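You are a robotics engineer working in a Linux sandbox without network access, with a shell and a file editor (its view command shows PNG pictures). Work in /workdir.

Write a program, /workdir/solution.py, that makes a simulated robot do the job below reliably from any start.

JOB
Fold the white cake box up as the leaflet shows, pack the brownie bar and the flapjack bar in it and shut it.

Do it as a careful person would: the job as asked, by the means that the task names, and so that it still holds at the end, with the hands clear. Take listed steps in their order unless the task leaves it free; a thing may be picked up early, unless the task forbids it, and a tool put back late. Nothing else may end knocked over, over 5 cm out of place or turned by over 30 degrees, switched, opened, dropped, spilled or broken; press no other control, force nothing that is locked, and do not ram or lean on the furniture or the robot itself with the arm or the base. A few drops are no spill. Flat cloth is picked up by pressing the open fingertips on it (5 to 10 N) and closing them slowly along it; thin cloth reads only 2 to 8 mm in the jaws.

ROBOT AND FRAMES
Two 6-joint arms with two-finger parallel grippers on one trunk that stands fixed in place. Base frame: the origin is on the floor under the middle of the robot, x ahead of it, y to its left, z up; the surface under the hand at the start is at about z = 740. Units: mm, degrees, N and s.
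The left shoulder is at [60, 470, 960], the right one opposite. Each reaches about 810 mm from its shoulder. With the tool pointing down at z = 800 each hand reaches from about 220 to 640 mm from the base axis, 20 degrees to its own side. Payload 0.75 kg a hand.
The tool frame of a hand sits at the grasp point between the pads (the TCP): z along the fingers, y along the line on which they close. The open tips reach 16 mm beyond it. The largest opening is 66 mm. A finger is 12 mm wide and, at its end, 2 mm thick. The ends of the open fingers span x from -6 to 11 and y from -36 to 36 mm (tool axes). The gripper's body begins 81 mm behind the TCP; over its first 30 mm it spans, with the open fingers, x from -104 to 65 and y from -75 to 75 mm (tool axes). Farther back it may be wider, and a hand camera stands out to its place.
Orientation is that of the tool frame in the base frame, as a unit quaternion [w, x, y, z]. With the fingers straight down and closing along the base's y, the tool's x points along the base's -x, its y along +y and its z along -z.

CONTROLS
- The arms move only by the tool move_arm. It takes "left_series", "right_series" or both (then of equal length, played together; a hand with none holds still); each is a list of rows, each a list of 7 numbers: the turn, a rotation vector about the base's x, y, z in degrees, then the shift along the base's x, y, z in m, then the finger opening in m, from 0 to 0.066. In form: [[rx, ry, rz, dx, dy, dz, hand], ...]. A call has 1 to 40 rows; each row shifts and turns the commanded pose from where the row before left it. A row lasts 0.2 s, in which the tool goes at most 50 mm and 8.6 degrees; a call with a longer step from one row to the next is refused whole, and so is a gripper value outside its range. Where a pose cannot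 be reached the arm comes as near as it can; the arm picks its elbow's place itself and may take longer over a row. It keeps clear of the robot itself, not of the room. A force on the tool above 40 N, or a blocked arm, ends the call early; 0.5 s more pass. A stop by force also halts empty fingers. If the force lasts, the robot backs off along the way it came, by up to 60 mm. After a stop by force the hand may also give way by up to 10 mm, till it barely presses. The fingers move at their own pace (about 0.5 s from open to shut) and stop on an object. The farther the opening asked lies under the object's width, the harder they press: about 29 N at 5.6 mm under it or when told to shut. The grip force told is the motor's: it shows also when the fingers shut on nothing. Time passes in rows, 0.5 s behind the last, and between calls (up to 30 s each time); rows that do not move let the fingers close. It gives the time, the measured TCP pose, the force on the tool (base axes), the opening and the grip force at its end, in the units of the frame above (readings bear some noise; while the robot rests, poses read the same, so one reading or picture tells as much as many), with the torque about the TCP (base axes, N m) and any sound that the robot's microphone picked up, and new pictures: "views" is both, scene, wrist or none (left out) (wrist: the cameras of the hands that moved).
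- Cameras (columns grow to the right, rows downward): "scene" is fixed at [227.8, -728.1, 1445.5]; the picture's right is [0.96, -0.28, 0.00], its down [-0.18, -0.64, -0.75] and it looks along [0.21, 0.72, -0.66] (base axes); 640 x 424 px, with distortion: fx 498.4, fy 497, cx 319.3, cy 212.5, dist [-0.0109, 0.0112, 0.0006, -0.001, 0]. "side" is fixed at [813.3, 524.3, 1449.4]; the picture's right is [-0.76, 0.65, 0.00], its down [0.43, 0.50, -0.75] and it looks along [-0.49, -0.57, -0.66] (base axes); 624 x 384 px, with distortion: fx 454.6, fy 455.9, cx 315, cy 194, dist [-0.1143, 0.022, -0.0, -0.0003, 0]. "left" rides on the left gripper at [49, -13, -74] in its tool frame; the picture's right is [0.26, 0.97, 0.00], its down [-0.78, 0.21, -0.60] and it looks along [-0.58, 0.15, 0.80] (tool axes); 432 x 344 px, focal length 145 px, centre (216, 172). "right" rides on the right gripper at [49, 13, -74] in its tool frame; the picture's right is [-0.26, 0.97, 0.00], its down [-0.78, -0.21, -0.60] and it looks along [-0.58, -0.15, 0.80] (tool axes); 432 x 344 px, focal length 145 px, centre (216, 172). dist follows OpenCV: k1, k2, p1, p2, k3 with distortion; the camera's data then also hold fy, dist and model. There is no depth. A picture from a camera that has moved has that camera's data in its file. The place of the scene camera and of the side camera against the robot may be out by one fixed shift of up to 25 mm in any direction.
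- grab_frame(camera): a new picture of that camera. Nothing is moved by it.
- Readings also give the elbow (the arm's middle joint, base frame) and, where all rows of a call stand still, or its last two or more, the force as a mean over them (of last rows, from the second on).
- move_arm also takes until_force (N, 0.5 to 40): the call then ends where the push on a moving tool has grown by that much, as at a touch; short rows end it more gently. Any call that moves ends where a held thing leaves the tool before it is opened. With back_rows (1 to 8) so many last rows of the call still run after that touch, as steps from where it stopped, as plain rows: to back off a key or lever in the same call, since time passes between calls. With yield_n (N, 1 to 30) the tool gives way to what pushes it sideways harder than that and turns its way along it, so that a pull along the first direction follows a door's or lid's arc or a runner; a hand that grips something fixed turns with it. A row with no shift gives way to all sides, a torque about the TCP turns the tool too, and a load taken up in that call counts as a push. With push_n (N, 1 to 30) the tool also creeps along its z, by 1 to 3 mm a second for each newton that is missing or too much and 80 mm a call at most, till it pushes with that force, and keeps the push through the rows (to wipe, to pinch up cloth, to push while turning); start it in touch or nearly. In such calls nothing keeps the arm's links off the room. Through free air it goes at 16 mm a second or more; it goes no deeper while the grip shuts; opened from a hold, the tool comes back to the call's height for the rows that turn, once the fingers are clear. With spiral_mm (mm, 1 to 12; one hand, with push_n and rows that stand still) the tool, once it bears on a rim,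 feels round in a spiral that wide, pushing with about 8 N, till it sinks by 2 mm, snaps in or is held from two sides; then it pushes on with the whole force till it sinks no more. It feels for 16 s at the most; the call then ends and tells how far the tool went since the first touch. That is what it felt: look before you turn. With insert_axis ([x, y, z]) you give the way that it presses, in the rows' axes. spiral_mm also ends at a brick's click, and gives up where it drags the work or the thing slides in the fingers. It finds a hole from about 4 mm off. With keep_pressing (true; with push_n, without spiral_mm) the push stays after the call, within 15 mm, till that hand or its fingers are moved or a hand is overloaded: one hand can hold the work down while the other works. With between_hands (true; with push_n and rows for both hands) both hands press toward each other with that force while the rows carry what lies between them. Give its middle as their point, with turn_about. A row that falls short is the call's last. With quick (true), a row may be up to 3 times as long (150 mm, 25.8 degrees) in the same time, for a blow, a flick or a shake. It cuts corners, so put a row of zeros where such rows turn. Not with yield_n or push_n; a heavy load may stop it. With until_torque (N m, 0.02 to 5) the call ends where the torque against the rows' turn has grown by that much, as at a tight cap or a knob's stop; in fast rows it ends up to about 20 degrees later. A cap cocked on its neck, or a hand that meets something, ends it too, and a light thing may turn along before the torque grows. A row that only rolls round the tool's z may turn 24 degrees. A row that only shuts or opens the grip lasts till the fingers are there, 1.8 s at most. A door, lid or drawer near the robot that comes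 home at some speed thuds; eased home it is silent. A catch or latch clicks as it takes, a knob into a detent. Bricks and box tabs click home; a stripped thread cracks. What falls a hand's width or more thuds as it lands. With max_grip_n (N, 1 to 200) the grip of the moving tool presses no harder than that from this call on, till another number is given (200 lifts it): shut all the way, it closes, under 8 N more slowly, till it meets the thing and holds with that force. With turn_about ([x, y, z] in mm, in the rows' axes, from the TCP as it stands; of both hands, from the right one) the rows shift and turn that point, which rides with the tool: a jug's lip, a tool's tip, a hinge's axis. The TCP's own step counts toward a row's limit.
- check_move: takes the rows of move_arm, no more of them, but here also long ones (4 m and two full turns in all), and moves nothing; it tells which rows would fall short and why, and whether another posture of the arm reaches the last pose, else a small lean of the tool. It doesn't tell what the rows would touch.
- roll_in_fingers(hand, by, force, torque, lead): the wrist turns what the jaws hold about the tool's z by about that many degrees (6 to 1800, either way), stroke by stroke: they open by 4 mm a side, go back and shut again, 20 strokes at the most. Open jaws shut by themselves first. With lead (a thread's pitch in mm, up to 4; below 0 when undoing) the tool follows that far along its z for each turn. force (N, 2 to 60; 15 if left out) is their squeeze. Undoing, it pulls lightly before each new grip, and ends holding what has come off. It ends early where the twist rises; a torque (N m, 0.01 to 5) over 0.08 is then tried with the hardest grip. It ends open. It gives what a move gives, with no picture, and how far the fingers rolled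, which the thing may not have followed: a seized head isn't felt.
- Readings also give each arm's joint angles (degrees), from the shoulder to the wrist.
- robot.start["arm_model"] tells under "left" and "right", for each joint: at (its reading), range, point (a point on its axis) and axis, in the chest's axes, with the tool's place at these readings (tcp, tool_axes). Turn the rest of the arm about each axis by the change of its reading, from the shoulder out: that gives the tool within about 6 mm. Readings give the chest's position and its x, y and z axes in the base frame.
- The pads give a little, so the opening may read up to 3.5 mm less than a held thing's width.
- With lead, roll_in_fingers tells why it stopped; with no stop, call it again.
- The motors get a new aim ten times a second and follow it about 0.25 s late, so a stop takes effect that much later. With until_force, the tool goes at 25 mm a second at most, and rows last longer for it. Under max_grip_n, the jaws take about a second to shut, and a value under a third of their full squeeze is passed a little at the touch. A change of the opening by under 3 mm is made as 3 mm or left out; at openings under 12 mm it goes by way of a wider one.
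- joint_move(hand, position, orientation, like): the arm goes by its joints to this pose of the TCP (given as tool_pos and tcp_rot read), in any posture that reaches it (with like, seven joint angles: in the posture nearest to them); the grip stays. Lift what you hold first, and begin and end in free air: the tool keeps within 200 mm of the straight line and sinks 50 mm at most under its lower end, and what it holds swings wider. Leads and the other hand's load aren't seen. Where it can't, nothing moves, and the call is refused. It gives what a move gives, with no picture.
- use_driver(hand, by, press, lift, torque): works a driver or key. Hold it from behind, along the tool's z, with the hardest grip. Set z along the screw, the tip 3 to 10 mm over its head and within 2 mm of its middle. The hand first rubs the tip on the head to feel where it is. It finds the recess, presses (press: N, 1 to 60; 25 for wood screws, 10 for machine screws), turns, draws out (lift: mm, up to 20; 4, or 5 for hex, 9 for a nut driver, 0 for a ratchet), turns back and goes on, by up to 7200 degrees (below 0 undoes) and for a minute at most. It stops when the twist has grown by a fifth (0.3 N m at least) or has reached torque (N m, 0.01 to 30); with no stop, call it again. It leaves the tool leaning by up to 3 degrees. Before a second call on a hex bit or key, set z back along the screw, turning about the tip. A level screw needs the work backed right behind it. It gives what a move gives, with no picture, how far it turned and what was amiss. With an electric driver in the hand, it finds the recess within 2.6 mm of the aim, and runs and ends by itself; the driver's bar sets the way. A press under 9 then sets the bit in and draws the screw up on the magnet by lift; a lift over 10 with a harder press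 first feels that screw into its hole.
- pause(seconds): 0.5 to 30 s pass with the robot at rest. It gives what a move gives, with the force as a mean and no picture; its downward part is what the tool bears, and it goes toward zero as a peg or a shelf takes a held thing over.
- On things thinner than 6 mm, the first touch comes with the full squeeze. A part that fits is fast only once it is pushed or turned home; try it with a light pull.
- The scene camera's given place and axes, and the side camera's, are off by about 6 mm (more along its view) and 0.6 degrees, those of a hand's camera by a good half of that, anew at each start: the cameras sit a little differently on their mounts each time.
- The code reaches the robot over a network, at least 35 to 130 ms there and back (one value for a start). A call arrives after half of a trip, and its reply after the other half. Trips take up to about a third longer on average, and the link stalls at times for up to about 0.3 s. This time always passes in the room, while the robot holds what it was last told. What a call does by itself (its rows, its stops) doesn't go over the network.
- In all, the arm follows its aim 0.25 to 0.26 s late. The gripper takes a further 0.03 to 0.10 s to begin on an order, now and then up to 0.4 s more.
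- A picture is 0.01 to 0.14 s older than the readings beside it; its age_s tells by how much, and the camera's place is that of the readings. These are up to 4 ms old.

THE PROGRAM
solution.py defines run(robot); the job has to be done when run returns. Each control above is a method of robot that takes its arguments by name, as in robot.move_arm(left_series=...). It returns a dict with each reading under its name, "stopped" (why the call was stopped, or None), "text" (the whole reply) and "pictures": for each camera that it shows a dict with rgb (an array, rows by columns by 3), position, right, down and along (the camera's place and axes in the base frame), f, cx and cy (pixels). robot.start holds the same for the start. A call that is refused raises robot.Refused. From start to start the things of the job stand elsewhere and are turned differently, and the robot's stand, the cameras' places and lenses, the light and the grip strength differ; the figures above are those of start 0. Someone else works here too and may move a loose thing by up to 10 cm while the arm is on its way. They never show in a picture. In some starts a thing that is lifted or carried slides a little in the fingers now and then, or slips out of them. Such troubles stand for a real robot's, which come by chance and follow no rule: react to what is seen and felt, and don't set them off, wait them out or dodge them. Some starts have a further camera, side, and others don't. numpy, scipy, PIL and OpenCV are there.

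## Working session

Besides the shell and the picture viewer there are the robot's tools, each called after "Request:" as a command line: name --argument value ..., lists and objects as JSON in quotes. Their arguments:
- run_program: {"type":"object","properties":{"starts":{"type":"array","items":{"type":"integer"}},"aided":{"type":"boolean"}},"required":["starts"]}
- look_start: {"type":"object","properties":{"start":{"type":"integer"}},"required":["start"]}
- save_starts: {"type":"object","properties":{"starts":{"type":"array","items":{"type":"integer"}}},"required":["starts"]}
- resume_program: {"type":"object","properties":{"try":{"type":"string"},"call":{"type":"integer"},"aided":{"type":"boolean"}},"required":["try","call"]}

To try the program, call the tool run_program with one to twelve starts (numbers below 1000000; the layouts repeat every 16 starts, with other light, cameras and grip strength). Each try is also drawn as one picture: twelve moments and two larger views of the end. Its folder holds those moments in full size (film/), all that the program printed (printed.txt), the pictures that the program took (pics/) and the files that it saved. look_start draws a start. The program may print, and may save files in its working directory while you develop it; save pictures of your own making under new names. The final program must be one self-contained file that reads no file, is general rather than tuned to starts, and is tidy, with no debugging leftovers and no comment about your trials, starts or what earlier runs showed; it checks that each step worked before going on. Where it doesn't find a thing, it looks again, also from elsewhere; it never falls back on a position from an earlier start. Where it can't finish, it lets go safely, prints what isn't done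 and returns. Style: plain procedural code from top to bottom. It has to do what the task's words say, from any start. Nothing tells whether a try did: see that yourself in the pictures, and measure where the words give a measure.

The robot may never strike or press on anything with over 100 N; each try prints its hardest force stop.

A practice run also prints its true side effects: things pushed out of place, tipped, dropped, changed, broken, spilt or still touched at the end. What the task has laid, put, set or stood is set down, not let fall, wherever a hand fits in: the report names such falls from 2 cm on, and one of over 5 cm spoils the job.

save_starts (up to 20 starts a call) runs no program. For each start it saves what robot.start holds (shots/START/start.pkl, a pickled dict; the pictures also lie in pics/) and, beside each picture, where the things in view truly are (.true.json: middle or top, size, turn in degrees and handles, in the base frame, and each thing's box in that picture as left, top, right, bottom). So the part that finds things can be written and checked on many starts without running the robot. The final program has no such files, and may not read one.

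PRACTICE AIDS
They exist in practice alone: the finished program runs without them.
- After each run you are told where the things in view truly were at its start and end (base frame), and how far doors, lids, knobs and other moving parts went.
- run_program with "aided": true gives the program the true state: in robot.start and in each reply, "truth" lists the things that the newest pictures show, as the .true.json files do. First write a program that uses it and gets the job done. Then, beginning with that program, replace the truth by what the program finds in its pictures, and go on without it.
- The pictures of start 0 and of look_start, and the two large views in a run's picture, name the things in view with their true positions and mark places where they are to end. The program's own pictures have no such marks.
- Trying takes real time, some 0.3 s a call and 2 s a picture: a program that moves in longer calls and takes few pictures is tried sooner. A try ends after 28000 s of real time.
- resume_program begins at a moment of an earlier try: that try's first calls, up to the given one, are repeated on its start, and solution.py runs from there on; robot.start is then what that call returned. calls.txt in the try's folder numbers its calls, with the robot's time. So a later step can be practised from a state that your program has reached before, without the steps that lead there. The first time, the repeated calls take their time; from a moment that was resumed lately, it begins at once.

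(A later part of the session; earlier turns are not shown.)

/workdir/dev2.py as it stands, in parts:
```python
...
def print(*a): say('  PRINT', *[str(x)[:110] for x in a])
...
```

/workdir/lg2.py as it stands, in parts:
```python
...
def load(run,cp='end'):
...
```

```bash
cd /workdir && cat src/3bars.py src/5run.py
```

```text
# ---------------------------------------------------------------- poses and looks

DOWN, ALONG_X, ALONG_Y = np.array([0, 0, -1.0]), np.array([1.0, 0, 0]), np.array([0, 1.0, 0])
BARS = ("brownie", "flapjack")
# Fingertips, finger direction and closing direction of the right hand's calibration poses.
SURVEY = [((330, -180, 90), (0.2, 0.8, -1), (0, 1, 0)), ((420, -220, 130), (-0.5, 0.7, -1), (1, 0, 0)),
          ((400, -80, 100), (0, 0, -1), (1, 0, 0)), ((330, 20, 90), (0.4, -0.2, -1), (1, 1, 0)),
          ((370, -160, 100), (-0.5, -0.5, -1), (-1, 0, 0)), ((420, -80, 160), (-0.5, 0.7, -1), (-1, -1, 0)),
          ((380, 20, 160), (0.6, 0.4, -1), (-1, -1, 0)), ((350, -190, 160), (0.6, -0.6, -1), (-1, -1, 0)),
          ((330, -280, 230), (0, 0.15, -1), (0, 1, 0))]
# For each part of the work: the place of the box at which the arms reach best, the span of y in which they still
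# reach, and the points of the box frame that need bare table under them (the card's corners, the hands' low parts).
FRONT_END = [(135, 144), (79, 202), (0, 215)]
LID_END = [(-135, -144), (-122, -279), (122, -279), (-61, -348), (61, -348)]
WORK = {"sides": ((390, -100), (-140, -70), FRONT_END + LID_END + [(170, -55), (175, -222), (165, -305)]),
        "front": ((390, -10), (-30, 20), FRONT_END + LID_END + [(175, 222)]),
        "lid": ((390, 100), (60, 120), LID_END + [(-84, 88), (84, 88), (160, -268), (0, -480)])}


def at(tip, z, y, opening=0.0, finger=0, on=None):
    """A waypoint with the fingertips (or the one on this side of the jaws) at a point of the box frame."""
    origin, axes = place_of(state["box"] if on is None else on)
    R = axes @ frame(z, np.asarray(y, float))
    return origin + axes @ tip - R @ (TIP + [0, finger * opening / 2, 0]), R, opening


def mirrored(hand, tip, z, y):
    """A pose given for the right hand, as it is for this hand."""
    flip = np.array([1, 1 if hand == "right" else -1, 1])
    return flip * tip, flip * z, flip * y * flip[1]


def drawn_back(hand):
    """Waypoints that draw the fingers back the way they point."""
    p, R = state[hand]["goal"]
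    return [(p + [0, 0, 8], R, None), (p + [0, 0, 30] - 60 * R[:, 2], R, None)]


def let_go(hand):
    """If the fingertips press on something, take the push off them and draw them back."""
    if state[hand]["push"].any():
        bear(hand, np.zeros(3))
        move(**{hand: drawn_back(hand)}, step=12)


def rest(*hands, **options):
    """Take hands up and aside, where their cameras overlook the table."""
    ways = {}
    for hand in hands:
        let_go(hand)
        up = raised(state[hand]["goal"], 130)
        ways[hand] = [up] + swing(hand, at(*mirrored(hand, (340, -340, 175), (0, 0.85, -1), ALONG_Y), 66, on=BASE), up)
    return move(**ways, step=35, degrees=8, **options)


def look():
    return [view for camera in ("scene", *HANDS) for view in views_in(take_readings(state["robot"].grab_frame(camera=camera)))]


def calibrate(poses):
    """Find the flat blank, the errors of the arms and cameras from pictures of it, and the bare table round it."""
    overview, views = views_in(rest(*HANDS, views="both")), []
    for hand in HANDS:
        for pose in poses:
            way = swing(hand, at(*mirrored(hand, *pose), 66, on=(0, -30, 0)))
            views += views_in(move(**{hand: way}, step=35, degrees=8, views="wrist"))
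        overview += views_in(rest(hand, views="wrist"))
    state["box"] = search_blank(overview + views)[1]
    fit_box(overview, (20, 14, 9, 5), calibrate=True)
    agreeing = fit_box(overview + views, (20, 14, 9, 5, 3, 3), calibrate=True)
    for hand in HANDS:
        state[hand]["goal"] = true_pose(state[hand], state[hand]["q"])
    bars = [search_bar(overview, name) for name in BARS]
    map_table(overview + views, [to_base(state["box"], corners) for _, _, corners in PANELS.values()]
              + [to_base(pose, BAR_OUTLINE) for score, pose in bars if score > 0.3])
    return np.sum(agreeing < 25) <= len(agreeing) // 5


def choose_places():
    """Settle where the box is to lie for each part of the work."""
    for part, (best, (low, high), points) in WORK.items():
        places = np.array(list(itertools.product(range(best[0], best[0] + 16, 5), range(low, high + 1, 5))))
        lacking = np.maximum(10 - room_at(places[:, None] + np.array(points)), 0)
        state[part] = np.array([*places[np.argmin((lacking ** 2).sum(1) + 0.1 * ((places - best) ** 2).sum(1))], 0.0])
    return True


def locate_box(*creases):
    """Look where the box lies and how a chain of creases stands; returns the first one's angle."""
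    views = look()
    if creases:
        read_creases(views, creases)
    fit_box(views, (14, 8, 4, 3), creases)
    covers = [cover_of([view], [state["box"]]) for view in views]
    if np.median([table / (card + table + 0.05) for card, table in covers]) > 0.09 + 0.02 * state["attempt"]:
        raise Failed("the box isn't where it was")
    return state["folds"][creases[0]] if creases else None


def find_box_again():
    """Search for the box round its last place, and keep the pose that more of its edges agree with."""
    views, fits = look(), []
    for state["box"] in (state["box"], search_box(views)):
        fits.append((fit_box(views, (14, 8, 4, 3)).sum(), *state["box"]))
    state["box"] = np.array(max(fits)[1:])


def lies_at(pose, within, degrees):
    return np.all(np.abs(state["box"] - pose) < [within, within, degrees])


# ---------------------------------------------------------------- the bars

BAR_GRIP = 4.0      # N, well under what dents cake


def overlook(point):
    """A picture from the left hand, as nearly over this point as it reaches with ease."""
    shoulder = state["left"]["point"][1][:2]
    tip = shoulder + (point[:2] - shoulder) * min(0.95, 560 / np.linalg.norm(point[:2] - shoulder))
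    return views_in(travel("left", at((*tip, 130), (0.1, -0.15, -1), ALONG_Y, 66, on=BASE), 130, views="wrist"))


def find_bar(name, views):
    """Pose of a bar, from these pictures if they show it clearly, or else from over the likely places."""
    score, pose = search_bar(views, name)
    for point in (pose, state["box"], (350, 300), (550, 250), (500, 0)):
        if score > 0.55:
            break
        score, pose = max((score, pose), search_bar(overlook(np.array(point)), name), key=lambda match: match[0])
    if score < 0.4:
        raise Failed("the %s bar isn't seen" % name)
    return pose


def over_bar(pose, height, lean, opening=66):
    """Waypoint of a hand across a bar, with a lean across and along it."""
    return at((0, 0, height), (lean[0], -lean[1], -1), ALONG_X, opening, on=pose)


def plan_carry(pose, goals):
    """The hand, the way round and the lean with which a bar and one of the goals are reached."""
    for hand, across, along in itertools.product(HANDS, (0, 0.12, -0.12), (0, 0.3, 0.55, 0.85)):
        def rolls(places):
            found = [(place, [posture(hand, over_bar(place, height, (across, along))) for height in (5, 75)])
                     for place in places]
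            return [(abs(q[0][5] - 0.5), place) for place, q in found if all(a is not None and a[2] > 0.4 for a in q)]

        ends = [rolls([place + [0, 0, half] for place in places for half in (0, 180)]) for places in ([pose], goals)]
        if all(ends):
            return (hand, *(min(end, key=lambda option: option[0])[1] for end in ends), (across, along))
    return None


def holds_bar(hand):
    return 34 < state[hand]["width"] < 50


def set_down(hand, goal, lean, height, floor):
    """Carry the bar in the fingers to a pose at this height, and lower it onto what lies there."""
    up = raised(state[hand]["goal"], height)
    move(**{hand: [up] + [raised(step, height) for step in swing(hand, over_bar(goal, height, lean, 0), up)]}, step=20)
    settle(hand, within=2)
    if not holds_bar(hand):
        raise Failed("a bar slipped out of the fingers")
    move(**{hand: over_bar(goal, 4 + floor, lean, 0)}, step=6, free=False)


def carry_bar(name, pose, goals, floor=0.0, height=15.0):
    """Pick a bar up lightly and set it down at a goal.  Nothing is done if it isn't found under the hand."""
    for _ in range(4):
        plan = plan_carry(pose, goals)
        if plan is None:
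            raise Failed("the %s bar is out of reach" % name)
        hand, pose, goal, lean = plan
        hover = over_bar(pose, 36, lean)
        if np.linalg.norm(hover[0] - state[hand]["goal"][0]) > 40:
            rest(HANDS[hand == "left"])
            travel(hand, hover, 90)
        score, seen = search_bar(views_in(move(**{hand: swing(hand, hover)}, views="wrist")), name, pose)
        if score < 0.4:
            return
        seen[2] = pose[2] + (seen[2] - pose[2] + 90) % 180 - 90
        shift, pose = np.abs(seen - pose), seen
        if shift.max() < 8:
            break
    else:
        return
    move(**{hand: over_bar(pose, 28, lean)})
    settle(hand, within=2)
    move(**{hand: over_bar(pose, 5, lean)}, step=8)
    grip(hand, 0, BAR_GRIP)
    if holds_bar(hand):
        try:
            set_down(hand, goal, lean, height, floor)
        except Failed:
            if holds_bar(hand):
                set_down(hand, pose, lean, height, 0)
            raise
    grip(hand, 55 if floor else 66)
    move(**{hand: raised(state[hand]["goal"], 80)}, step=12)


def hindrance(poses, other, margin):
    """For each pose of a bar, how far it reaches into the work's room, toward the other bar or off the bare table."""
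    corners = np.array([to_base(pose, BAR_OUTLINE) for pose in poses])
    depth = 0
    for box, across, ahead in ((state["box"], 160, 225), (state["front"], 190, 285)):
        local = from_base(box, corners)
        depth = np.maximum(depth, np.minimum(across - np.abs(local[..., 0]), ahead - local[..., 1]).max(1) + margin)
    if not margin:
        return depth
    crowding = np.maximum(115 - np.linalg.norm(poses[:, :2] - other[:2], axis=1), 0)
    return depth + 3 * crowding + 3 * np.maximum(15 - room_at(corners).min(1), 0)


def clear_bars():
    """Put the bars that lie where the box is worked on aside, as far as they are within reach."""
    spots = np.array(list(itertools.product(range(280, 641, 15), range(60, 401, 15), (90, 60, 120, 30, 150))), float)
    spots = spots[np.abs(np.linalg.norm(spots[:, :2] - state["left"]["point"][1][:2], axis=1) - 450) < 170]
    for _ in range(6):
        views = views_in(rest(*HANDS, views="both"))
        bars = {name: find_bar(name, views) for name in BARS}
        for name, other in (BARS, BARS[::-1]):
            costs = hindrance(spots, bars[other], 12)
            best = np.argsort(costs + np.linalg.norm((spots - [450, 320, 90]) * [0.03, 0.03, 0.02], axis=1))[:3]
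            if hindrance([bars[name]], bars[other], 0)[0] > costs[best].max() and plan_carry(bars[name], spots[best]):
                carry_bar(name, bars[name], spots[best])
                break
        else:
            break
    rest(*HANDS)


# ---------------------------------------------------------------- sliding the flat blank

def slide(goal, spots):
    """Press the shut fingers on spots of the card and slide it to a pose."""
    leans = {"left": (0.1, -0.45, -1), "right": (0, 0.1, -1)}

    def fingers(pose, height, force=(0, 0, 0)):
        return {hand: (*at((*to_base(pose, (*spot, 0))[:2], height), leans[hand], ALONG_Y, on=BASE), force)
                for hand, spot in spots.items()}

    start = state["box"].copy()
    for hand, pose in fingers(start, 30).items():
        travel(hand, pose)
    locate_box()
    start = state["box"].copy()
    move(**fingers(start, 12), step=8)
    move(**fingers(start, 2), step=5, free=False)
    # A short way is lost in the joints' give, so it is made longer by a detour.
    middle = (start + goal) / 2 + [0, 25 * (np.linalg.norm((goal - start)[:2]) < 40), 0]
    path = [fingers(start, 2, 14 * DOWN)]
    for a, b in ((start, middle), (middle, goal)):
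        count = int(np.abs((b - a) / [12, 12, 3]).max()) + 2
        path += [fingers(pose, 2, 6 * unit([*(b - a)[:2], 0]) + 14 * DOWN) for pose in np.linspace(a, b, count)[1:]]
    move(**{hand: [poses[hand] for poses in path + [fingers(goal, 3), fingers(goal, 12)]] for hand in spots}, free=False)
    state["box"] = goal.copy()
    move(**fingers(goal, 70), step=15)


def bring_blank():
    """Slide the flat blank to its first work place, with the bars out of its way."""
    clear_bars()
    locate_box()
    if not lies_at(state["sides"], 10, 3):
        box = state["box"]
        spots = [(0, y) for y in range(165, -286, -15) if to_base(box, (0, y, 0))[0] > min(285, box[0] - 1)]
        way, shoulder = np.linspace(box, state["sides"], 21), state["left"]["point"][1]
        beyond = np.array([np.linalg.norm((to_base(pose, (*spots[0], 0)) - shoulder)[:2]) - 645 for pose in way])
        if beyond[0] > 0:
            slide(box + [*unit((state["sides"] - box)[:2]) * (beyond[0] + 30), 0], {"right": (0, 0)})
        else:
            slide(way[beyond <= 0][-1], {"left": spots[0], "right": spots[-1]})
        rest(*HANDS)
        locate_box()
    return lies_at(state["sides"], 10 + state["attempt"], 3 + 0.4 * state["attempt"])


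# ---------------------------------------------------------------- the job

ATTEMPTS = 7
# Each part of the job with its steps; a step looks first, acts, and returns whether it has worked.
JOB = [("finding the flat box", [(calibrate, SURVEY[::2]), (choose_places,)]),
       ("sliding it to where both hands reach it", [(bring_blank,), (calibrate, SURVEY)]),
       ("raising its sides", [(step, ("side", side)) for step in (lift_flap, fold_flap) for side in (-1, 1)]),
       ("folding its ears in", [(fold_ear, 1, -1), (fold_ear, -1, -1), (draw_box, "left", 100),
                                (fold_ear, 1, 1), (fold_ear, -1, 1)]),
       ("raising its front wall", [(lift_flap, "inner"), (lift_flap, "inner"), (raise_front,)]),
       ("locking its inner wall", [(roll_front,)]),
       ("raising its back wall", [(shift_box,), (lift_flap, ("wing", -1)), (lift_flap, ("wing", 1)), (lift_flap, "flap"),
                                  (raise_back,)]),
       ("folding the lid's wings and flap", [(fold_flap, ("wing", -1)), (fold_flap, ("wing", 1)), (fold_flap, "flap"),
                                             (stand_lid,)]),
       ("packing the brownie bar", [(pack, "brownie", 22)]),
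       ("packing the flapjack bar", [(pack, "flapjack", -40)]),
       ("shutting the box", [(shut,)])]


def back_off():
    """Let go of whatever the fingers touch, and take both hands out of the way."""
    for _ in range(3):
        try:
            low = [hand for hand in HANDS if tip_of(hand)[2] < TABLE + 200]
            for hand in low:
                bear(hand, np.zeros(3))
                grip(hand, min(66, state[hand]["width"] + 15) if state[hand]["width"] > 2 else 0)
            if low:
                move(**{hand: drawn_back(hand) for hand in low}, step=12)
            rest(*HANDS)
            return
        except (Failed, state["robot"].Refused) as trouble:
            print("Backing off:", trouble)


def carry_out(step, *arguments):
    """Repeat a step till it has worked, backing off whenever it is cut short."""
    state["firmness"] = 1.0
    for state["attempt"] in range(ATTEMPTS):
        try:
            if step(*arguments):
                return True
        except (Failed, state["robot"].Refused) as trouble:
            print("Cut short:", trouble)
            back_off()
            if "sides" in state:
                find_box_again()
    return False


def run(robot):
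    set_up(robot)
    for index, (_, steps) in enumerate(JOB):
        if not all(carry_out(*step) for step in steps):
            back_off()
            print("Not done: " + ", ".join(part for part, _ in JOB[index:]) + ".")
            return
    print("The box is folded, packed and shut.")
```

```bash
cd /workdir && cat src/4fold.py
```

```text
# ---------------------------------------------------------------- flaps

# For each flap: the point of its crease at which it is lifted, and its length from there.
FLAPS = {("side", -1): ((-81.5, -55), 53.5), ("side", 1): ((81.5, -55), 53.5), "inner": ((0, 146.3), 52.5),
         ("wing", -1): ((-77.1, -245), 45.3), ("wing", 1): ((77.1, -245), 45.3), "flap": ((0, -303), 44.9)}


def hold(hand, along, lean=0.65):
    """Keep the card down with the shut fingertips, at this place on its middle line."""
    if state[hand]["push"].any() and np.linalg.norm(tip_of(hand) - to_base(state["box"], (0, along, 0))) < 20:
        return
    z, y = ((0.1, -lean, -1), -ALONG_X) if hand == "left" else ((0, lean, -1), ALONG_X)
    let_go(hand)
    travel(hand, at((0, along, 16), z, y))
    locate_box()
    move(**{hand: at((0, along, 16), z, y)})
    settle(hand, within=2, tries=1)
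    move(**{hand: at((0, along, 2), z, y)}, step=4, free=False)
    to_spare = 33 - bear(hand, 12 * DOWN)
    bear(hand, min(20, 12 + to_spare) * DOWN)


def lift_flap(name):
    """Pin the card beside a crease with one fingertip, take the flat flap's edge on the other pad, and tip the hand."""
    (hinge, length), outward, shift = FLAPS[name], PANELS[name][1], np.zeros(3)
    hand, pin, angle = ("left", 4.5, 36) if name == "inner" else ("right", 6.0, 38 if name == "flap" else 40)
    y, wide = ALONG_Y if outward[1] else -ALONG_X, length + pin + 5
    level = (2.4, 3.4, 1.6, 2.9, 4.0, 2.0)[state["attempt"] % 6]     # the tilt that puts the outer tip on the table

    def fingers(tipped, height, opening, press=0.0, width=None):
        z = DOWN + np.tan(np.radians(tipped - level)) * outward
        p, R, _ = at([*hinge, height] - pin * outward, z, y, width or opening, -np.sign(outward @ y))
        return p + shift, R, opening, press * DOWN

    def pinch(tipped):
        return fingers(tipped, 2, length + pin - 14, 22 + 12 * (outward[0] > 0), length + pin * np.cos(np.radians(tipped)))

    if hand == "right":
        rest("left")
    travel(hand, fingers(0, 25, wide), 70)
    locate_box()
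    move(**{hand: fingers(0, 14, wide)})
    for _ in range(4):
        settle(hand)
        move(**{hand: [fingers(0, 2, wide), fingers(0, 2, wide, 22)]}, step=4, free=False)
        off = (miss_of(hand) + shift) * [1, 1, 0]
        if abs(off @ place_of(state["box"])[1] @ outward) < 2:
            break
        shift -= 0.8 * off
        move(**{hand: [fingers(0, 3, wide), fingers(0, 14, wide)]}, step=4, free=False)
    else:
        return False
    move(**{hand: [pinch(0)] * 5}, free=False, max_grip_n=9)
    squeeze = move(**{hand: [pinch(a) for a in np.linspace(3, angle, 10)]}, free=False)[hand + "_grip_force"]
    move(**{hand: [fingers(angle, 3, wide - 4, 4), fingers(angle, 10, wide)]}, step=8, free=False, max_grip_n=200)
    move(**{hand: fingers(angle / 2, 70, 66)}, step=15)
    state["folds"][name] = 17 if squeeze > 3 else 5
    return squeeze > 3


def pad_by(hinge, outward, y, opening=66, tilt=5.0):
    """Waypoints for the pad of an open hand beside a flap: by distance outward from its hinge, height and push."""
    def pad(distance, height, push=(0, 0)):
        z = DOWN - np.tan(np.radians(tilt)) * outward
        pose = at([*hinge, height] + distance * outward, z, y, opening, np.sign(outward @ y))
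        return *pose, place_of(state["box"])[1] @ (push[0] * outward - push[1] * DOWN)

    return pad


def fold_over(pad, length, angle, push):
    """Catch the lifted edge of a flap on the right pad, lead it over to an angle and let the crease set there."""
    def over(a, force):
        c, s = np.cos(np.radians(a)), np.sin(np.radians(a))
        return pad((length - 9) * c + 1.5 * s, 1.5 + (length - 9) * s - 1.5 * c, (-force * s, force * c))

    travel("right", pad(length + 8, 14), 75)
    move(right=[pad(length + 8, 1), pad(length - 2, 1)], step=8, free=False)
    arc = [over(a, max(0, a - 70) / 18) for a in (10, 25, 45, 70, 90, 105, 125, 140) if a < angle - 8]
    move(right=arc + [over(angle - 8, push)], step=5, free=False)
    dwell(2)
    move(right=over(angle, push), step=2, free=False)
    dwell()
    move(right=[over(angle - 20, 0), over(angle - 55, 0), pad(35, length + 15)], step=10)


def fold_flap(name):
    """Bend a side or a lid wing so far that it springs back to square.

    The lid's flap is bent less: its spring against the front wall is what keeps the lid shut."""
    (hinge, length), outward = FLAPS[name], PANELS[name][1]
    enough = 55 if name == "flap" else 80
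    if locate_box(name) < enough:
        if state["folds"][name] < 12 and state["attempt"] and not lift_flap(name):
            return False
        if name == "flap":
            hold("left", -185, 0.55)
            fold_over(pad_by(hinge, outward, ALONG_Y, 25, 35), length, 115, 3)
        elif name[0] == "wing":
            hold("left", -185, 0.55)
            fold_over(pad_by((hinge[0], -268), outward, ALONG_X), length, 155, 7)
        else:
            hold("left", 35)
            fold_over(pad_by(hinge, outward, ALONG_X), length, 158, 7)
            state["folds"].update({("ear", name[1], end): -32 for end in (-1, 1)})
        locate_box(name)
    return state["folds"][name] >= enough


# ---------------------------------------------------------------- ears

def fold_ear(side, end):
    """Sweep an ear round with the inner finger, well past square, while the outer finger backs the side wall.

    A back ear is bent a little farther: if it stood out, the back wall would wedge under it."""
    def fingers(inner, outer, along, height, lean=0.8):
        z = (-0.012 * max(0, inner - 105) * (side < 0), -lean * end, -1)
        return at((side * (inner + outer) / 2, end * (83.2 + along), height), z, -end * ALONG_X, outer - inner)

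    def sweep(a, outer=0, lean=0.8):
        across, along = 45 * np.sin(np.radians(a)), 45 * np.cos(np.radians(a))
        inner = 82.7 - across + 1.5 * np.sign(along)
        return fingers(inner, max(inner, outer), along + 7, 13 + across * (0.12 if a <= 90 else 0.08), lean)

    hand, name = "left" if end > 0 else "right", ("ear", side, end)
    hold(*(("right", -25) if end > 0 else ("left", 100)))
    travel(hand, fingers(130, 130, 95, 45), 90)
    locate_box()
    move(**{hand: [fingers(130, 130, 72, 15), fingers(130, 130, 46, 13)]}, step=10)
    move(**{hand: [sweep(-10), sweep(10), sweep(30, 70), sweep(50, 90), sweep(70, 94), sweep(88, 93, 0.55)]}, step=8, free=False)
    move(**{hand: [sweep(105, 88, 0.3)] + [sweep(a, 85, 0.3) for a in (120, 135, 149 if end > 0 else 157)]}, step=6, free=False)
    dwell()
    move(**{hand: [fingers(inner, 85, -30, 15, 0.3) for inner in (47, 38, 29, 20, 17, 17)]}, free=False)
    reply = move(**{hand: [fingers(22, 88, -33, 25, 0.3), fingers(24, 90, -30, 75, 0.3)]}, step=15, views="wrist")
    state["folds"][name] = read_ear(views_in(reply)[0], name)
    return state["folds"][name] >= 65


def draw_box(hand, along):
    """Slide the box to the place for its front wall, with a hand that holds it down."""
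    clear_bars()
    hold(hand, along)
    shift, (p, R) = np.array([*(state["front"] - state["box"])[:2], 0]), state[hand]["goal"]
    force = 8 * unit(shift) + 20 * DOWN
    move(**{hand: [(p, R, None, force), (p + shift, R, None, force), (p + shift, R, None, 20 * DOWN)]}, step=10, free=False)
    state["box"] = state["box"] + [*(tip_of(hand) - p - R @ TIP)[:2], 0]
    rest(hand)
    locate_box()
    return lies_at(state["front"], 15 + 3 * state["attempt"], 15)


# ---------------------------------------------------------------- the front wall

def jaws(lower, upper, push=(0, 0)):
    """Waypoint of the left hand with its two fingertips at these (Y, Z) in the middle of the box."""
    across = np.subtract(lower, upper)
    pose = at((0, *np.add(lower, upper) / 2), (0, across[1], -across[0]), (0, *across), np.linalg.norm(across))
    return *pose, place_of(state["box"])[1] @ [0, *push]


def raise_front():
    """Get a finger under the inner wall's lifted edge and lead the front wall up against the ears."""
    if locate_box("front") < 20:
        hold("right", -25)
        if state["attempt"] and not lift_flap("inner"):
            return False
        pad = pad_by((0, 86.7), ALONG_Y, ALONG_Y, 52, 45)
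        travel("left", pad(125, 35), 70)
        move(left=pad(122, 6), step=10, free=False)
        move(left=[pad(103, 4), pad(99, 14)], step=6, free=False)
        arc = ((93, 25), (90, 40), (88, 55), (88, 70), (88, 85), (88, 95))
        move(left=[pad(r * np.cos(np.radians(a)), r * np.sin(np.radians(a))) for r, a in arc], step=10, free=False)
        dwell(3)
        move(left=[pad(40, 85), pad(90, 90), pad(125, 90)], step=15)
        locate_box("front")
    return state["folds"]["front"] >= 20


def roll_front():
    """Stand the front wall up with one finger, roll its top and the inner wall over the ears with the other, and lock it."""
    def rising(angle, opening):
        angle, tilt = np.radians([angle, 48])
        upper = np.array([86.7 + 94 * np.cos(angle), 1.5 + 94 * np.sin(angle)])
        return jaws(upper + opening * np.array([np.cos(tilt), -np.sin(tilt)]), upper)

    if state["attempt"]:
        locate_box("front", "top", "inner")
        state["rolled"] |= state["folds"]["top"] + state["folds"]["inner"] > 70
        if not lies_at(state["front"], 25, 90):
            draw_box("right", -25)
    hold("right", -25)
    if state["rolled"]:     # the wall now leans out with its top hooked over, so the lower finger has to keep low
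        travel("left", jaws((160, 32), (133, 90)), 80)
        path = [((108, 32), (83, 90)), ((87, 40), (64, 92)), ((86, 40), (54, 72)), ((87, 36), (46, 56)), ((88, 26), (46, 36))]
    else:
        travel("left", jaws((205.1, 69.9), (205, 70)), 70)
        move(left=jaws((185.1, 54.9), (185, 55)), step=15)
        move(left=[rising(35, 0.1), rising(55, 15), rising(70, 35), rising(85, 55)], step=10, free=False)
        path = [((110, 55), (68, 95)), ((98, 46), (52, 85)), ((95, 38), (42, 70)), ((94, 30), (38, 52)), ((93, 22), (43, 32))]
    for lower, upper in path + [((99, 16), (49, 20)), ((105, 11), (55, 12))]:
        move(left=jaws(lower, upper), step=6, degrees=4, free=False)
    state["folds"].update(front=90, top=90, inner=90)
    state["rolled"] = True
    bear("right", 6 * DOWN)
    seat_tabs()
    rest(*HANDS)
    return locate_box("front", "top", "inner") > 78 and (state["clicks"] >= 2 or state["attempt"] >= 2)


def seat_tabs():
    """Pinch the inner wall against the front wall, then push it down till its tabs click into the floor."""
    def astride(y, height, tilt, opening=0):
        return at((0, y, height), (0, np.tan(np.radians(tilt)), -1), ALONG_Y, opening)

    def rim(x, height, press=0.0):
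        return *at((x, 82, height), DOWN, ALONG_X), press * DOWN

    for _ in range(6):
        grip("left", 45)
        move(left=astride(81, 14, 10, 45), free=False)
        grip("left", 0)
        move(left=astride(82, 15, -2), degrees=2, free=False)
        if state["left"]["width"] < 11:
            break
    if not 5 < state["left"]["width"] < 11:
        raise Failed("the inner wall doesn't lie against the front wall")
    grip("left", 0, 12)
    move(left=[(*astride(83, 12, 0), 20 * DOWN), (*astride(83, 5, 0), 24 * DOWN)], step=2, free=False)
    bear("left", np.zeros(3))
    grip("left", 30)
    move(left=[astride(82, 75, 0, 30), rim(0, 75)], step=15)
    for x in (0, -45, 45):
        move(left=rim(x, 66))
        move(left=[rim(x, 57), rim(x, 55, 20)], step=4, free=False)
        move(left=[rim(x, 57), rim(x, 68)], step=4, free=False)
        if state["clicks"] >= 2:
            break


def on_front(height, opening=0.0, tipped=0.0):
    """Waypoint of the left fingers astride the front wall, with the box tipped over its front edge."""
    R = turn([-np.radians(tipped), 0, 0])
    return at([0, 88.2, 0] + R @ [0, -4.8, height], R @ DOWN, ALONG_Y, opening)


def take_front(height, force):
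    """Grip the rolled front wall with the left hand."""
    travel("left", on_front(75, 40), 90)
    locate_box()
    move(left=on_front(75, 40))
    settle("left", within=2)
    move(left=on_front(height, 40), step=10)
    if not 5 < grip("left", 0, force) < 13:
        raise Failed("the front wall isn't between the fingers")


def shift_box():
    """Take the box by its front wall and slide it to the place for its lid."""
    clear_bars()
    take_front(30, 15)
    state["box"] = state["lid"].copy()
    move(left=on_front(30), step=10, degrees=3)
    settle("left", within=2)
    grip("left", 40)
    move(left=on_front(90, 40), step=15)
    rest("left")
    locate_box()
    return lies_at(state["lid"], 12 + 2 * state["attempt"], 4 + state["attempt"])


# ---------------------------------------------------------------- the back wall and the lid

FROM_BEHIND = (0, 1, -1)    # the right fingers' direction when they work on the lid's outside


def on_panel(name, point, **folds):
    """Where a point of the flat blank lies in the box frame with some creases at other angles."""
    origin, axes = folded(BASE, {**state["folds"], **folds})[name]
    return origin + axes @ point - [0, 0, TABLE]


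def raise_back():
    """Lead the back wall up to square by the lid's flap, then lay the lid out again for its wings to be folded."""
    def fingers(back, lid, opening, finger):
        point = on_panel("flap", (0, -325, 1.5 + 2.5 * finger), back=back, lid=lid)
        return at(np.maximum(point, [0, -400, 1 + 0.7 * opening * (finger > 0)]), FROM_BEHIND, ALONG_Y, opening, finger)

    def below(y, height):
        return at((0, y, height), FROM_BEHIND, ALONG_Y, 40, -1)

    if state["attempt"] and locate_box("flap") < 10 and not lift_flap("flap"):
        return False
    hold("left", 0)
    travel("right", below(-360, 25), 75)
    move(right=[below(-358, 5), below(-336, 3)], step=8, free=False)
    for back in (4, 10, 20, 30, 40, 50, 60, 70, 80, 90):
        move(right=fingers(back, min(20 + state["attempt"], 0.7 * back), 40, -1), step=12, free=False)
    risen = locate_box("back", "lid") > 70
    way_down = [fingers(70, 12, 40, -1), fingers(55, 8, 40, -1)] + [fingers(a, 0, 40, 1) for a in (45, 35, 25, 15)]
    move(right=way_down, step=25, free=False)
    move(right=[fingers(8, 0, 16, 1), fingers(0, 0, 16, 1)], step=10, free=False)
    state["folds"].update(back=1, lid=0)
    dwell()
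    hold("left", -185, 0.55)
    move(right=[below(-330, 2), below(-365, 4), below(-375, 50)], step=15, free=False)
    return risen


def behind_lid(back, lid, along=70.0):
    """Waypoint of the shut right fingertips on the outside of the lid."""
    return at(on_panel("lid", (0, -139.7 - along, -2), back=back, lid=lid), FROM_BEHIND, -ALONG_X)


def stand_lid():
    """Tip the box forward to get a finger under its lid, and set the back wall's crease so that the lid stays up."""
    rest(*HANDS)
    if locate_box("back", "lid") < 28:
        travel("right", at((0, -345, 15), FROM_BEHIND, -ALONG_X), 100)
        settle("right", within=2)
        take_front(25, 20)
        move(left=[on_front(25, 0, a) for a in (5, 10, 15, 20)], degrees=3, free=False)
        move(right=at((0, -275, 8), FROM_BEHIND, -ALONG_X), step=12, free=False)
        move(left=[on_front(25, 0, a) for a in (15, 10, 5, 0)], degrees=3, free=False)
        for arc in ((15, 25, 35, 45), (55, 65, 75, 85, 92)):
            move(right=[behind_lid(a, min(20, 0.5 * a), 135) for a in arc], step=15, free=False)
        dwell()
        move(right=[behind_lid(a, 8, 135) for a in (75, 60, 45, 30, 20)], step=20, free=False)
        grip("left", 40)
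        move(left=on_front(90, 40), right=drawn_back("right"), step=15)
        rest(*HANDS)
        locate_box("back", "lid")
    return state["folds"]["back"] >= 28


def lies_in_box(pose):
    return np.abs(from_base(state["box"], to_base(pose, BAR_OUTLINE))[:, :2]).max() < 88


def pack(name, along):
    """Lay a bar across the box's floor at this place."""
    views = views_in(rest(*HANDS, views="both"))
    locate_box()
    pose = find_bar(name, views)
    if not lies_in_box(pose):
        spot = np.array([*to_base(state["box"], (0, along, 0))[:2], state["box"][2] + 90])
        carry_bar(name, pose, [spot], CARD, 72)
    score, pose = search_bar(overlook(state["box"]), name, state["box"], CARD)
    return score > 0.4 and lies_in_box(pose)


def lead_lid():
    """With the left fingers on the rim, push the back wall up and the lid over till its flap nears the front wall."""
    def rim(y, height, press=0.0):
        return *at((0, y, height), (0.1, -1, -1), -ALONG_X), press * DOWN

    travel("left", rim(84, 70), 110)
    locate_box()
    move(left=rim(84, 70))
    settle("left", within=2)
    move(left=[rim(84, 58), rim(84, 56, 12)], step=4, free=False)
    travel("right", behind_lid(20, 0, 120), 120)
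    move(right=behind_lid(20, 0))
    settle("right", within=2)
    move(right=[behind_lid(a, min(20, 0.3 * a)) for a in (35, 45, 55, 65, 75, 85, 91)], step=20, free=False)
    for arc in ((30, 36), (42, 48), (55, 62)):
        move(right=[behind_lid(91, a) for a in arc], step=8, free=False)
    move(left=[rim(84, 58), rim(90, 62), rim(150, 90), rim(150, 150)], step=12, free=False)


def tuck_flap():
    """With the right fingers behind the box, pinch the flap in over the lid's corner and press the lid home."""
    def corner(lid, flap, gap=0.0):
        return jaws(on_panel("flap", (0, -334, -gap), back=89, lid=lid, flap=flap)[1:],
                    on_panel("lid", (0, -278, -gap), back=89, lid=lid)[1:])

    def behind(y, height):
        return at((0, y, height), FROM_BEHIND, -ALONG_X)

    p, R, opening, _ = corner(69, 70, 8)
    move(left=swing("left", (p - 25 * R[:, 2], R, opening)), right=behind_lid(91, 65), step=20)
    settle("left", within=1.5)
    move(left=corner(69, 70), step=5, free=False)
    move(right=[behind_lid(91, 55), behind(-104, 72), behind(-102, 36), behind(-91, 36)], step=10, free=False)
    for lid, flap in ((69, 82), (69, 93), (69, 104), (69, 116), (73, 116), (77, 116)):
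        move(left=corner(lid, flap), step=3, degrees=3, free=False)
    move(left=[jaws((82, 62), (46, 84)), jaws((83, 61), (48, 72)), jaws((82.5, 59), (50, 59))], step=3, degrees=3, free=False)
    move(left=jaws((82.5, 55), (50, 55), (0, -12)), step=3, free=False)
    dwell()
    move(left=[jaws((82.5, 58), (50, 58)), jaws((82.5, 100), (50, 100))], right=[behind(-105, 40), behind(-130, 80)],
         step=8, free=False)


def is_shut():
    rest(*HANDS)
    return locate_box("back", "lid") + state["folds"]["lid"] > 172


def shut():
    if not is_shut():
        lead_lid()
        tuck_flap()
        state["folds"].update(back=88, lid=92, flap=87)
        dwell(5)
        return is_shut()
    return True
```

```bash
cd /workdir && cat t17.py lg2.py dev2.py s2.sh; ls; ls runs 2>/dev/null | tail -20
```

```text
exec(open('lg2.py').read())
V=load('076_start17'); ims=[]
for k in [(542,'left'),(545,'left'),(539,'scene')]:
    v=V[k]; a=v['rgb'][...,::-1].astype('u1'); m=np.dstack([v['brownie']*255,v['table']*120,v['card']*255]).astype('u1'); m[v['flapjack']]=(0,255,255)
    ims.append(np.vstack([cv2.resize(a,(432,344)),cv2.resize(m,(432,344))]))
cv2.imwrite('v/a.png',np.hstack(ims))
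# offline access to a run's log (new harness)
import pickle,sys,glob
exec(''.join(open(f).read() for f in sorted(glob.glob('/workdir/src/*.py'))))
np.set_printoptions(precision=1,suppress=True,linewidth=250)
exec('\n'.join(l for l in open('/workdir/dev2.py') if l.startswith(('SHORT','NAME'))))
def truth(r):
    t = r.get('truth', [])
    if isinstance(t, dict): t = t['things']
    return {a['name'].replace('white cake box ', '').replace('white cake ', ''): a for a in t}
def load(run,cp='end'):
    state.clear(); state.update(pickle.load(open(f'/workdir/runs/{run}/cp_{cp}.pkl','rb'))[1]); V={}
    for n,r,q,b,f,w in pickle.load(open(f'/workdir/runs/{run}/log.pkl','rb')):
        for h in HANDS: state[h]['q']=q[h]
        t=truth(r); take_readings(r)
        for v in views_in(r):
            v.update(truth=t,est=b,folds=f,where=w,ang={s:t[k]['now'] for k,s in SHORT.items() if k in t})
            if 'box' in t: v['box']=np.r_[t['box']['centre'][:2],(t['box']['yaw']+360)%360-180]
            V[n,v['name']]=v
    return V
def groups(V):
    """Each look: call, views, and the pose and folds that the program had after it."""
    keys=sorted(V)
    for n,c in keys:
        if c=='scene' and (n+1,'left') in V and (n+2,'right') in V:
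            nxt=[V[k] for k in keys if k[0]>n+2]
            yield n+2,[V[n,'scene'],V[n+1,'left'],V[n+2,'right']]
def draw(v,s=2):
    im=cv2.resize((255*(v['rgb']/255)**.7).astype('u1')[...,::-1].copy(),None,fx=s,fy=s)
    for n,(o,A) in folded(state['box'],state['folds']).items():
        for p in project(v,o+BORDERS[n][0]@A.T):
            if abs(p).max()<2000: cv2.circle(im,tuple(((p+.5)*s).astype(int).tolist()),1,(0,0,255),-1)
    return im


# ---------------------------------------------------------------- development harness
import pickle, time
np.set_printoptions(precision=1, suppress=True, linewidth=250)
OUT = open('out.txt', 'w'); LOG = []; NCALL = [0]; TRUTH = {}; KEEP = [True]; PEAK = [0, '']; G = globals()
def say(*a):
    OUT.write(' '.join(f'{x:.2f}' if isinstance(x, (float, np.floating)) else str(x) for x in a) + '\n'); OUT.flush()
def truth(r):
    t = r.get('truth', [])
    if isinstance(t, dict): t = t['things']
    return {a['name'].replace('white cake box ', '').replace('white cake ', ''): a for a in t}
SHORT = {'right side': 'RS', 'left side': 'LS', 'right front ear': 'RFE', 'left front ear': 'LFE', 'right back ear': 'RBE', 'left back ear': 'LBE', 'front wall': 'FW', 'wall top': 'WT', 'inner wall': 'IW', 'back wall': 'BW', 'lid': 'LID', 'right lid wing': 'RW', 'left lid wing': 'LW', 'lid flap': 'LF'}
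NAME = {'RS': ('side', -1), 'LS': ('side', 1), 'RFE': ('ear', -1, 1), 'LFE': ('ear', 1, 1), 'RBE': ('ear', -1, -1), 'LBE': ('ear', 1, -1), 'FW': 'front', 'WT': 'top', 'IW': 'inner', 'BW': 'back', 'LID': 'lid', 'RW': ('wing', -1), 'LW': ('wing', 1), 'LF': 'flap'}
BYNAME = {v: k for k, v in NAME.items()}; SHOWN = {}
def true_angles(): return {s: TRUTH[k]['now'] for k, s in SHORT.items() if k in TRUTH}
def changed():
    out = [(s, a) for s, a in true_angles().items() if abs(a - SHOWN.get(s, 0)) > 1.5]; SHOWN.update(out)
    return ' '.join(f'{s}={a:.0f}' for s, a in out)
def dbox():
    b = TRUTH.get('box')
    return f"dbox {np.r_[b['centre'][:2], (b['yaw'] + 360) % 360 - 180] - state.get('box', 0)}{' tilt %s' % b['tilt'] if b.get('tilt') else ''}" if b else ''
def where():
    import traceback
    return '>'.join(f'{f.name}:{f.lineno}' for f in traceback.extract_stack() if 'solution' in f.filename and f.lineno < HARNESS and f.name not in ('run', 'carry_out', 'send', 'move', '<genexpr>', '<module>'))
class Spy:
    def __init__(s, robot): s.robot = robot; s.start = s.last = s.arm = robot.start; s.Refused = robot.Refused
    def __getattr__(s, n):
        def f(**k):
            r = getattr(s.robot, n)(**k); NCALL[0] += 1
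            if 'left_wrist_force' in r:
                s.arm = r
                for h in HANDS:
                    F = np.linalg.norm(r[h + '_wrist_force'])
                    if F > PEAK[0]: PEAK[:] = F, h[0] + ' ' + where()
            if r.get('pictures'):
                TRUTH.update(truth(r))
                if KEEP[0]: LOG.append((NCALL[0], r, {h: state[h]['q'].copy() for h in HANDS}, state.get('box'), dict(state['folds']), where()))
            if r.get('stopped'): say('  STOP', NCALL[0], where(), r['stopped'][:95], *[np.round(r[h + '_wrist_force']) for h in HANDS])
            if r.get('heard'): say('  HEARD', NCALL[0], r['heard'], where())
            if 'short' in r.get('text', ''): say('  TEXT', NCALL[0], [l[:160] for l in r['text'].split('\n') if 'short' in l])
            s.last = r
            if HOOK[0] and n == 'move_arm': HOOK[0](r)
            return r
        return f
HOOK = [None]
def tell(tag, *hands, pic=False):
    if pic: state['robot'].grab_frame(camera='scene')
    B = place_of(state['box'])[1]; r = state['robot'].arm
    say(f"  #{NCALL[0]} {tag}", *[f"{h[0].upper()} tip={from_base(state['box'], tip_of(h))} miss={B.T @ miss_of(h)} F={(B.T @ r[h + '_wrist_force']).round()} w={state[h]['width']:.0f} g={r[h + '_grip_force']:.1f}" for h in hands], *([dbox(), changed()] if pic else []))
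def trace(*names, pic=True, views=None):
    """Log the hands after each move that is made inside these functions."""
    plain = G['move']
    def move(*a, **k):
        w = where(); on = any(n + ':' in w for n in names) and not any(n + ':' in w for n in ('travel', 'rest', 'settle'))
        if on and views and 'views' not in k: k['views'] = views
        r = plain(*a, **k)
        if on: tell(w.split('>')[-1], *[h for h in HANDS if k.get(h) is not None], pic=pic)
        return r
    G['move'] = move
def wrap(name, after):
    plain = G[name]
    def f(*a, **k):
        r = plain(*a, **k); after(r, *a, **k); return r
    f.__name__ = name; G[name] = f
SHARE = [0]
wrap('cover_of', lambda r, v, poses: SHARE.append(r[1][0] / (r[0][0] + r[1][0] + 0.05)) if len(poses) == 1 else None)
wrap('locate_box', lambda r, *c: say(f'  #{NCALL[0]} located', state['box'], dbox(), f'bare {np.median(SHARE[-3:]):.3f}', *[f"{BYNAME[n]} {state['folds'][n]:.0f}/{true_angles().get(BYNAME[n], -99):.0f}" for n in c], '|', changed()))
wrap('read_ear', lambda r, v, n: say(f'  #{NCALL[0]} ear {BYNAME[n]} {r}/{true_angles().get(BYNAME[n], -99):.0f}'))
def _bar(r, views, name, *a):
    t = TRUTH.get(name + ' bar'); say(f'  #{NCALL[0]} bar', name, r[0], r[1], 'true', *([t['centre'], t['yaw'] % 180, t.get('tilt')] if t else []))
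wrap('search_bar', _bar)
wrap('plan_carry', lambda r, *a: say('  plan', r))
wrap('grip', lambda r, h, o, *f: say(f'  #{NCALL[0]} grip', where().split('>')[-1], r, state['robot'].arm[h + '_grip_force']) if o == 0 else None)
wrap('search_box', lambda r, *a: say('  SEARCH', state['box'], '->', r))
def print(*a): say('  PRINT', *[str(x)[:110] for x in a])
def save(name): pickle.dump((NCALL[0], {k: v for k, v in state.items() if k != 'robot'}), open(f'cp_{name}.pkl', 'wb'))
def label(step): return step[0].__name__ + ''.join(' ' + BYNAME.get(a, str(a)) for a in step[1:] if not isinstance(a, list))
def go(robot, checkpoint=None, last=99, first=None):
    robot = Spy(robot); start = 0
    if checkpoint:
        NCALL[0], d = pickle.load(open('/workdir/runs/%s/cp_%s.pkl' % checkpoint, 'rb')); state.update({'rolled': False, **d}); state['robot'] = robot; [state[h]['range'].__setitem__((2, 0), 0.35) for h in HANDS]; start = checkpoint[1] + 1
    else: set_up(robot)
    steps = [s for _, part in JOB for s in part]
    try:
        for i, step in list(enumerate(steps))[start if first is None else first:last + 1]:
            def logged(*a, f=G[step[0].__name__]):
                if state['attempt']: say('  RETRY', label(step), state['attempt'])
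                return f(*a)
            PEAK[0] = 0; t = time.process_time(); ok = carry_out(logged, *step[1:]); robot.grab_frame(camera='scene'); save(i)
            say('STEP', i, label(step), 'ok' if ok else 'FAILED', f"call {NCALL[0]} t={robot.arm['t']:.0f} cpu={time.process_time() - t:.0f} peak {PEAK[0]:.0f} {PEAK[1]} |", changed(), *([state[p] for p in WORK] if i == 1 else []))
            if not ok: back_off(); break
    finally:
        say('END', ' '.join(f'{s}={a:.0f}' for s, a in true_angles().items()), *[from_base((*TRUTH['box']['centre'][:2], TRUTH['box']['yaw'] + 180), np.array(TRUTH[b + ' bar']['centre'], float)).round() for b in BARS if b + ' bar' in TRUTH])
        save('end'); pickle.dump(LOG, open('log.pkl', 'wb'))
#!/bin/bash
# compact summary of a run call: s2.sh [NNN]
n=${1:-$(ls -d /workdir/runs/* | tail -1 | xargs basename | cut -c1-3)}
for d in /workdir/runs/${n}_*; do echo "== $(basename $d) $(grep STEP $d/out.txt | tail -1 | cut -d' ' -f2-8)"
grep -E 'STOP|RETRY|FAILED|PRINT|SEARCH|TEXT|END|HEARD' $d/out.txt | grep -v 'HEARD.*click' | grep -v 'PRINT.*stopped in' | sed -E 's/stopped in //; s/the force on the tool passed its limit//; s/\(the read[^[]*//; s/^ +//' | cut -c1-150; grep -A8 Traceback $d/printed.txt | tail -4; done
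CAL.pkl
__pycache__
b.sh
b2.sh
ba.py
cal.py
calfix.py
core.py
d.sh
d1.py
d2.py
d2o.py
d3.py
d4.py
d5.py
d6.py
d7.py
dev.py
dev2.py
dr.py
dry.py
exp
fit0.py
fits.pkl
geo.py
half.npy
job1.py
job2.py
job2_old.py
job3.py
job3_old.py
job3_pre.py
job4.py
job5.py
kin.py
lay.py
lay2.py
leaf.py
lg.py
lg2.py
lib0.py
mk.sh
mont.py
off.py
out.sh
pickposes.py
pics
plot.py
poses.pkl
rect.py
runs
s2.sh
shots
solution.py
src
src_068
st.py
start0
sum.sh
t1.py
t10.py
t11.py
t12.py
t13.py
t14.py
t15.py
t16.py
t17.py
t2.py
t3.py
t5.py
t6.py
t7.py
t8.py
t9.py
tips.py
tipsdev.py
top.py
trk.py
trk2.py
trk3.py
trk4.py
v
vis.py
vis_old.py
068_start29
068_start41
068_start44
069_start22
070_start22
071_start22
072_start22
073_start0
074_start22
075_start22
076_start17
076_start23
076_start24
076_start27
076_start32
076_start35
076_start36
076_start37
076_start38
076_start57
```

```bash
cd /workdir && cat > t18.py <<'E'
import pickle,sys,numpy as np,cv2
np.set_printoptions(precision=2,suppress=True,linewidth=250)
for run in sys.argv[1:]:
    out={}
    for n,r,q,b,f,w in pickle.load(open(f'/workdir/runs/{run}/log.pkl','rb')):
        for name,p in r['pictures'].items():
            soft=cv2.GaussianBlur(np.asarray(p['rgb'],np.float32),(0,0),1.2); light=soft.mean(2); bright=light>np.percentile(light,92)
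            tint=np.log((soft[...,1]+4)/(soft[...,0]+4)); t0=np.percentile(tint[bright],30)
            blue=np.log((soft[...,2]+4)/(soft[...,1]+4)); b0=np.median(blue[bright&(abs(tint-t0)<.05)])
            out.setdefault(name,[]).append((n,t0,b0,np.percentile(light,95)))
    for name,a in out.items():
        a=np.array(a); m=np.median(a[:,1:],0)
        odd=a[(abs(a[:,1]-m[0])>.03)|(abs(a[:,2]-m[1])>.06)]
        print(run,name,len(a),'med',m,'p10/90',np.percentile(a[:,1],[10,90]),np.percentile(a[:,2],[10,90]),'L',np.percentile(a[:,3],[0,100]).round(),'first',a[0,1:3],'odd',[(int(o[0]),round(o[1]-m[0],2),round(o[2]-m[1],2)) for o in odd][:8])
E
python3 t18.py 076_start17 076_start23 076_start24 076_start32 076_start57 2>&1 | sed 's/np.float64//g' | cut -c1-330
```

```text
076_start17 scene 96 med [  0.03  -0.03 204.64] p10/90 [0.03 0.03] [-0.03 -0.03] L [197. 209.] first [ 0.03 -0.03] odd []
076_start17 right 87 med [ -0.01  -0.05 175.78] p10/90 [-0.02 -0.01] [-0.06 -0.05] L [138. 206.] first [-0.02 -0.05] odd [(84, (0.04), (0.03))]
076_start17 left 114 med [ -0.03  -0.09 194.15] p10/90 [-0.04 -0.03] [-0.09 -0.08] L [115. 245.] first [-0.03 -0.08] odd [(545, (-0.18), (-0.49)), (554, (-0.18), (-0.49)), (563, (-0.17), (-0.48)), (572, (-0.18), (-0.49)), (581, (-0.18), (-0.49)), (590, (-0.17), (-0.48)), (599, (-0.18), (-0.48))]
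076_start23 scene 91 med [ -0.05  -0.07 176.72] p10/90 [-0.05 -0.05] [-0.07 -0.07] L [171. 182.] first [-0.05 -0.07] odd []
076_start23 right 80 med [ -0.04  -0.06 188.99] p10/90 [-0.04 -0.04] [-0.07 -0.06] L [155. 238.] first [-0.04 -0.06] odd [(102, (0.06), (0.08))]
076_start23 left 97 med [ -0.02  -0.05 181.22] p10/90 [-0.03 -0.02] [-0.06 -0.05] L [ 99. 215.] first [-0.02 -0.05] odd []
076_start24 scene 88 med [ -0.01  -0.06 160.93] p10/90 [-0.01 -0.01] [-0.06 -0.05] L [150. 172.] first [-0.01 -0.05] odd []
076_start24 right 77 med [  0.02  -0.03 139.94] p10/90 [0.02 0.02] [-0.04 -0.03] L [104. 173.] first [ 0.02 -0.03] odd []
076_start24 left 98 med [ -0.    -0.05 159.69] p10/90 [-0.01  0.  ] [-0.06 -0.05] L [ 81. 198.] first [-0.01 -0.06] odd []
076_start32 scene 89 med [ -0.04  -0.08 169.62] p10/90 [-0.04 -0.04] [-0.08 -0.08] L [165. 171.] first [-0.04 -0.08] odd []
076_start32 right 78 med [  0.02  -0.04 166.83] p10/90 [0.01 0.02] [-0.04 -0.04] L [138. 197.] first [ 0.01 -0.04] odd [(96, (0.03), (0.08))]
076_start32 left 91 med [ -0.    -0.05 157.52] p10/90 [-0.01  0.  ] [-0.05 -0.05] L [ 82. 189.] first [-0.01 -0.05] odd []
076_start57 scene 88 med [ -0.03  -0.05 152.88] p10/90 [-0.03 -0.03] [-0.05 -0.05] L [141. 158.] first [-0.03 -0.05] odd []
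076_start57 right 77 med [ -0.05  -0.07 150.63] p10/90 [-0.06 -0.05] [-0.08 -0.07] L [122. 173.] first [-0.06 -0.07] odd [(100, (0.01), (0.08))]
076_start57 left 96 med [ -0.01  -0.07 160.07] p10/90 [-0.01 -0.  ] [-0.07 -0.07] L [ 85. 196.] first [-0.01 -0.07] odd []
```

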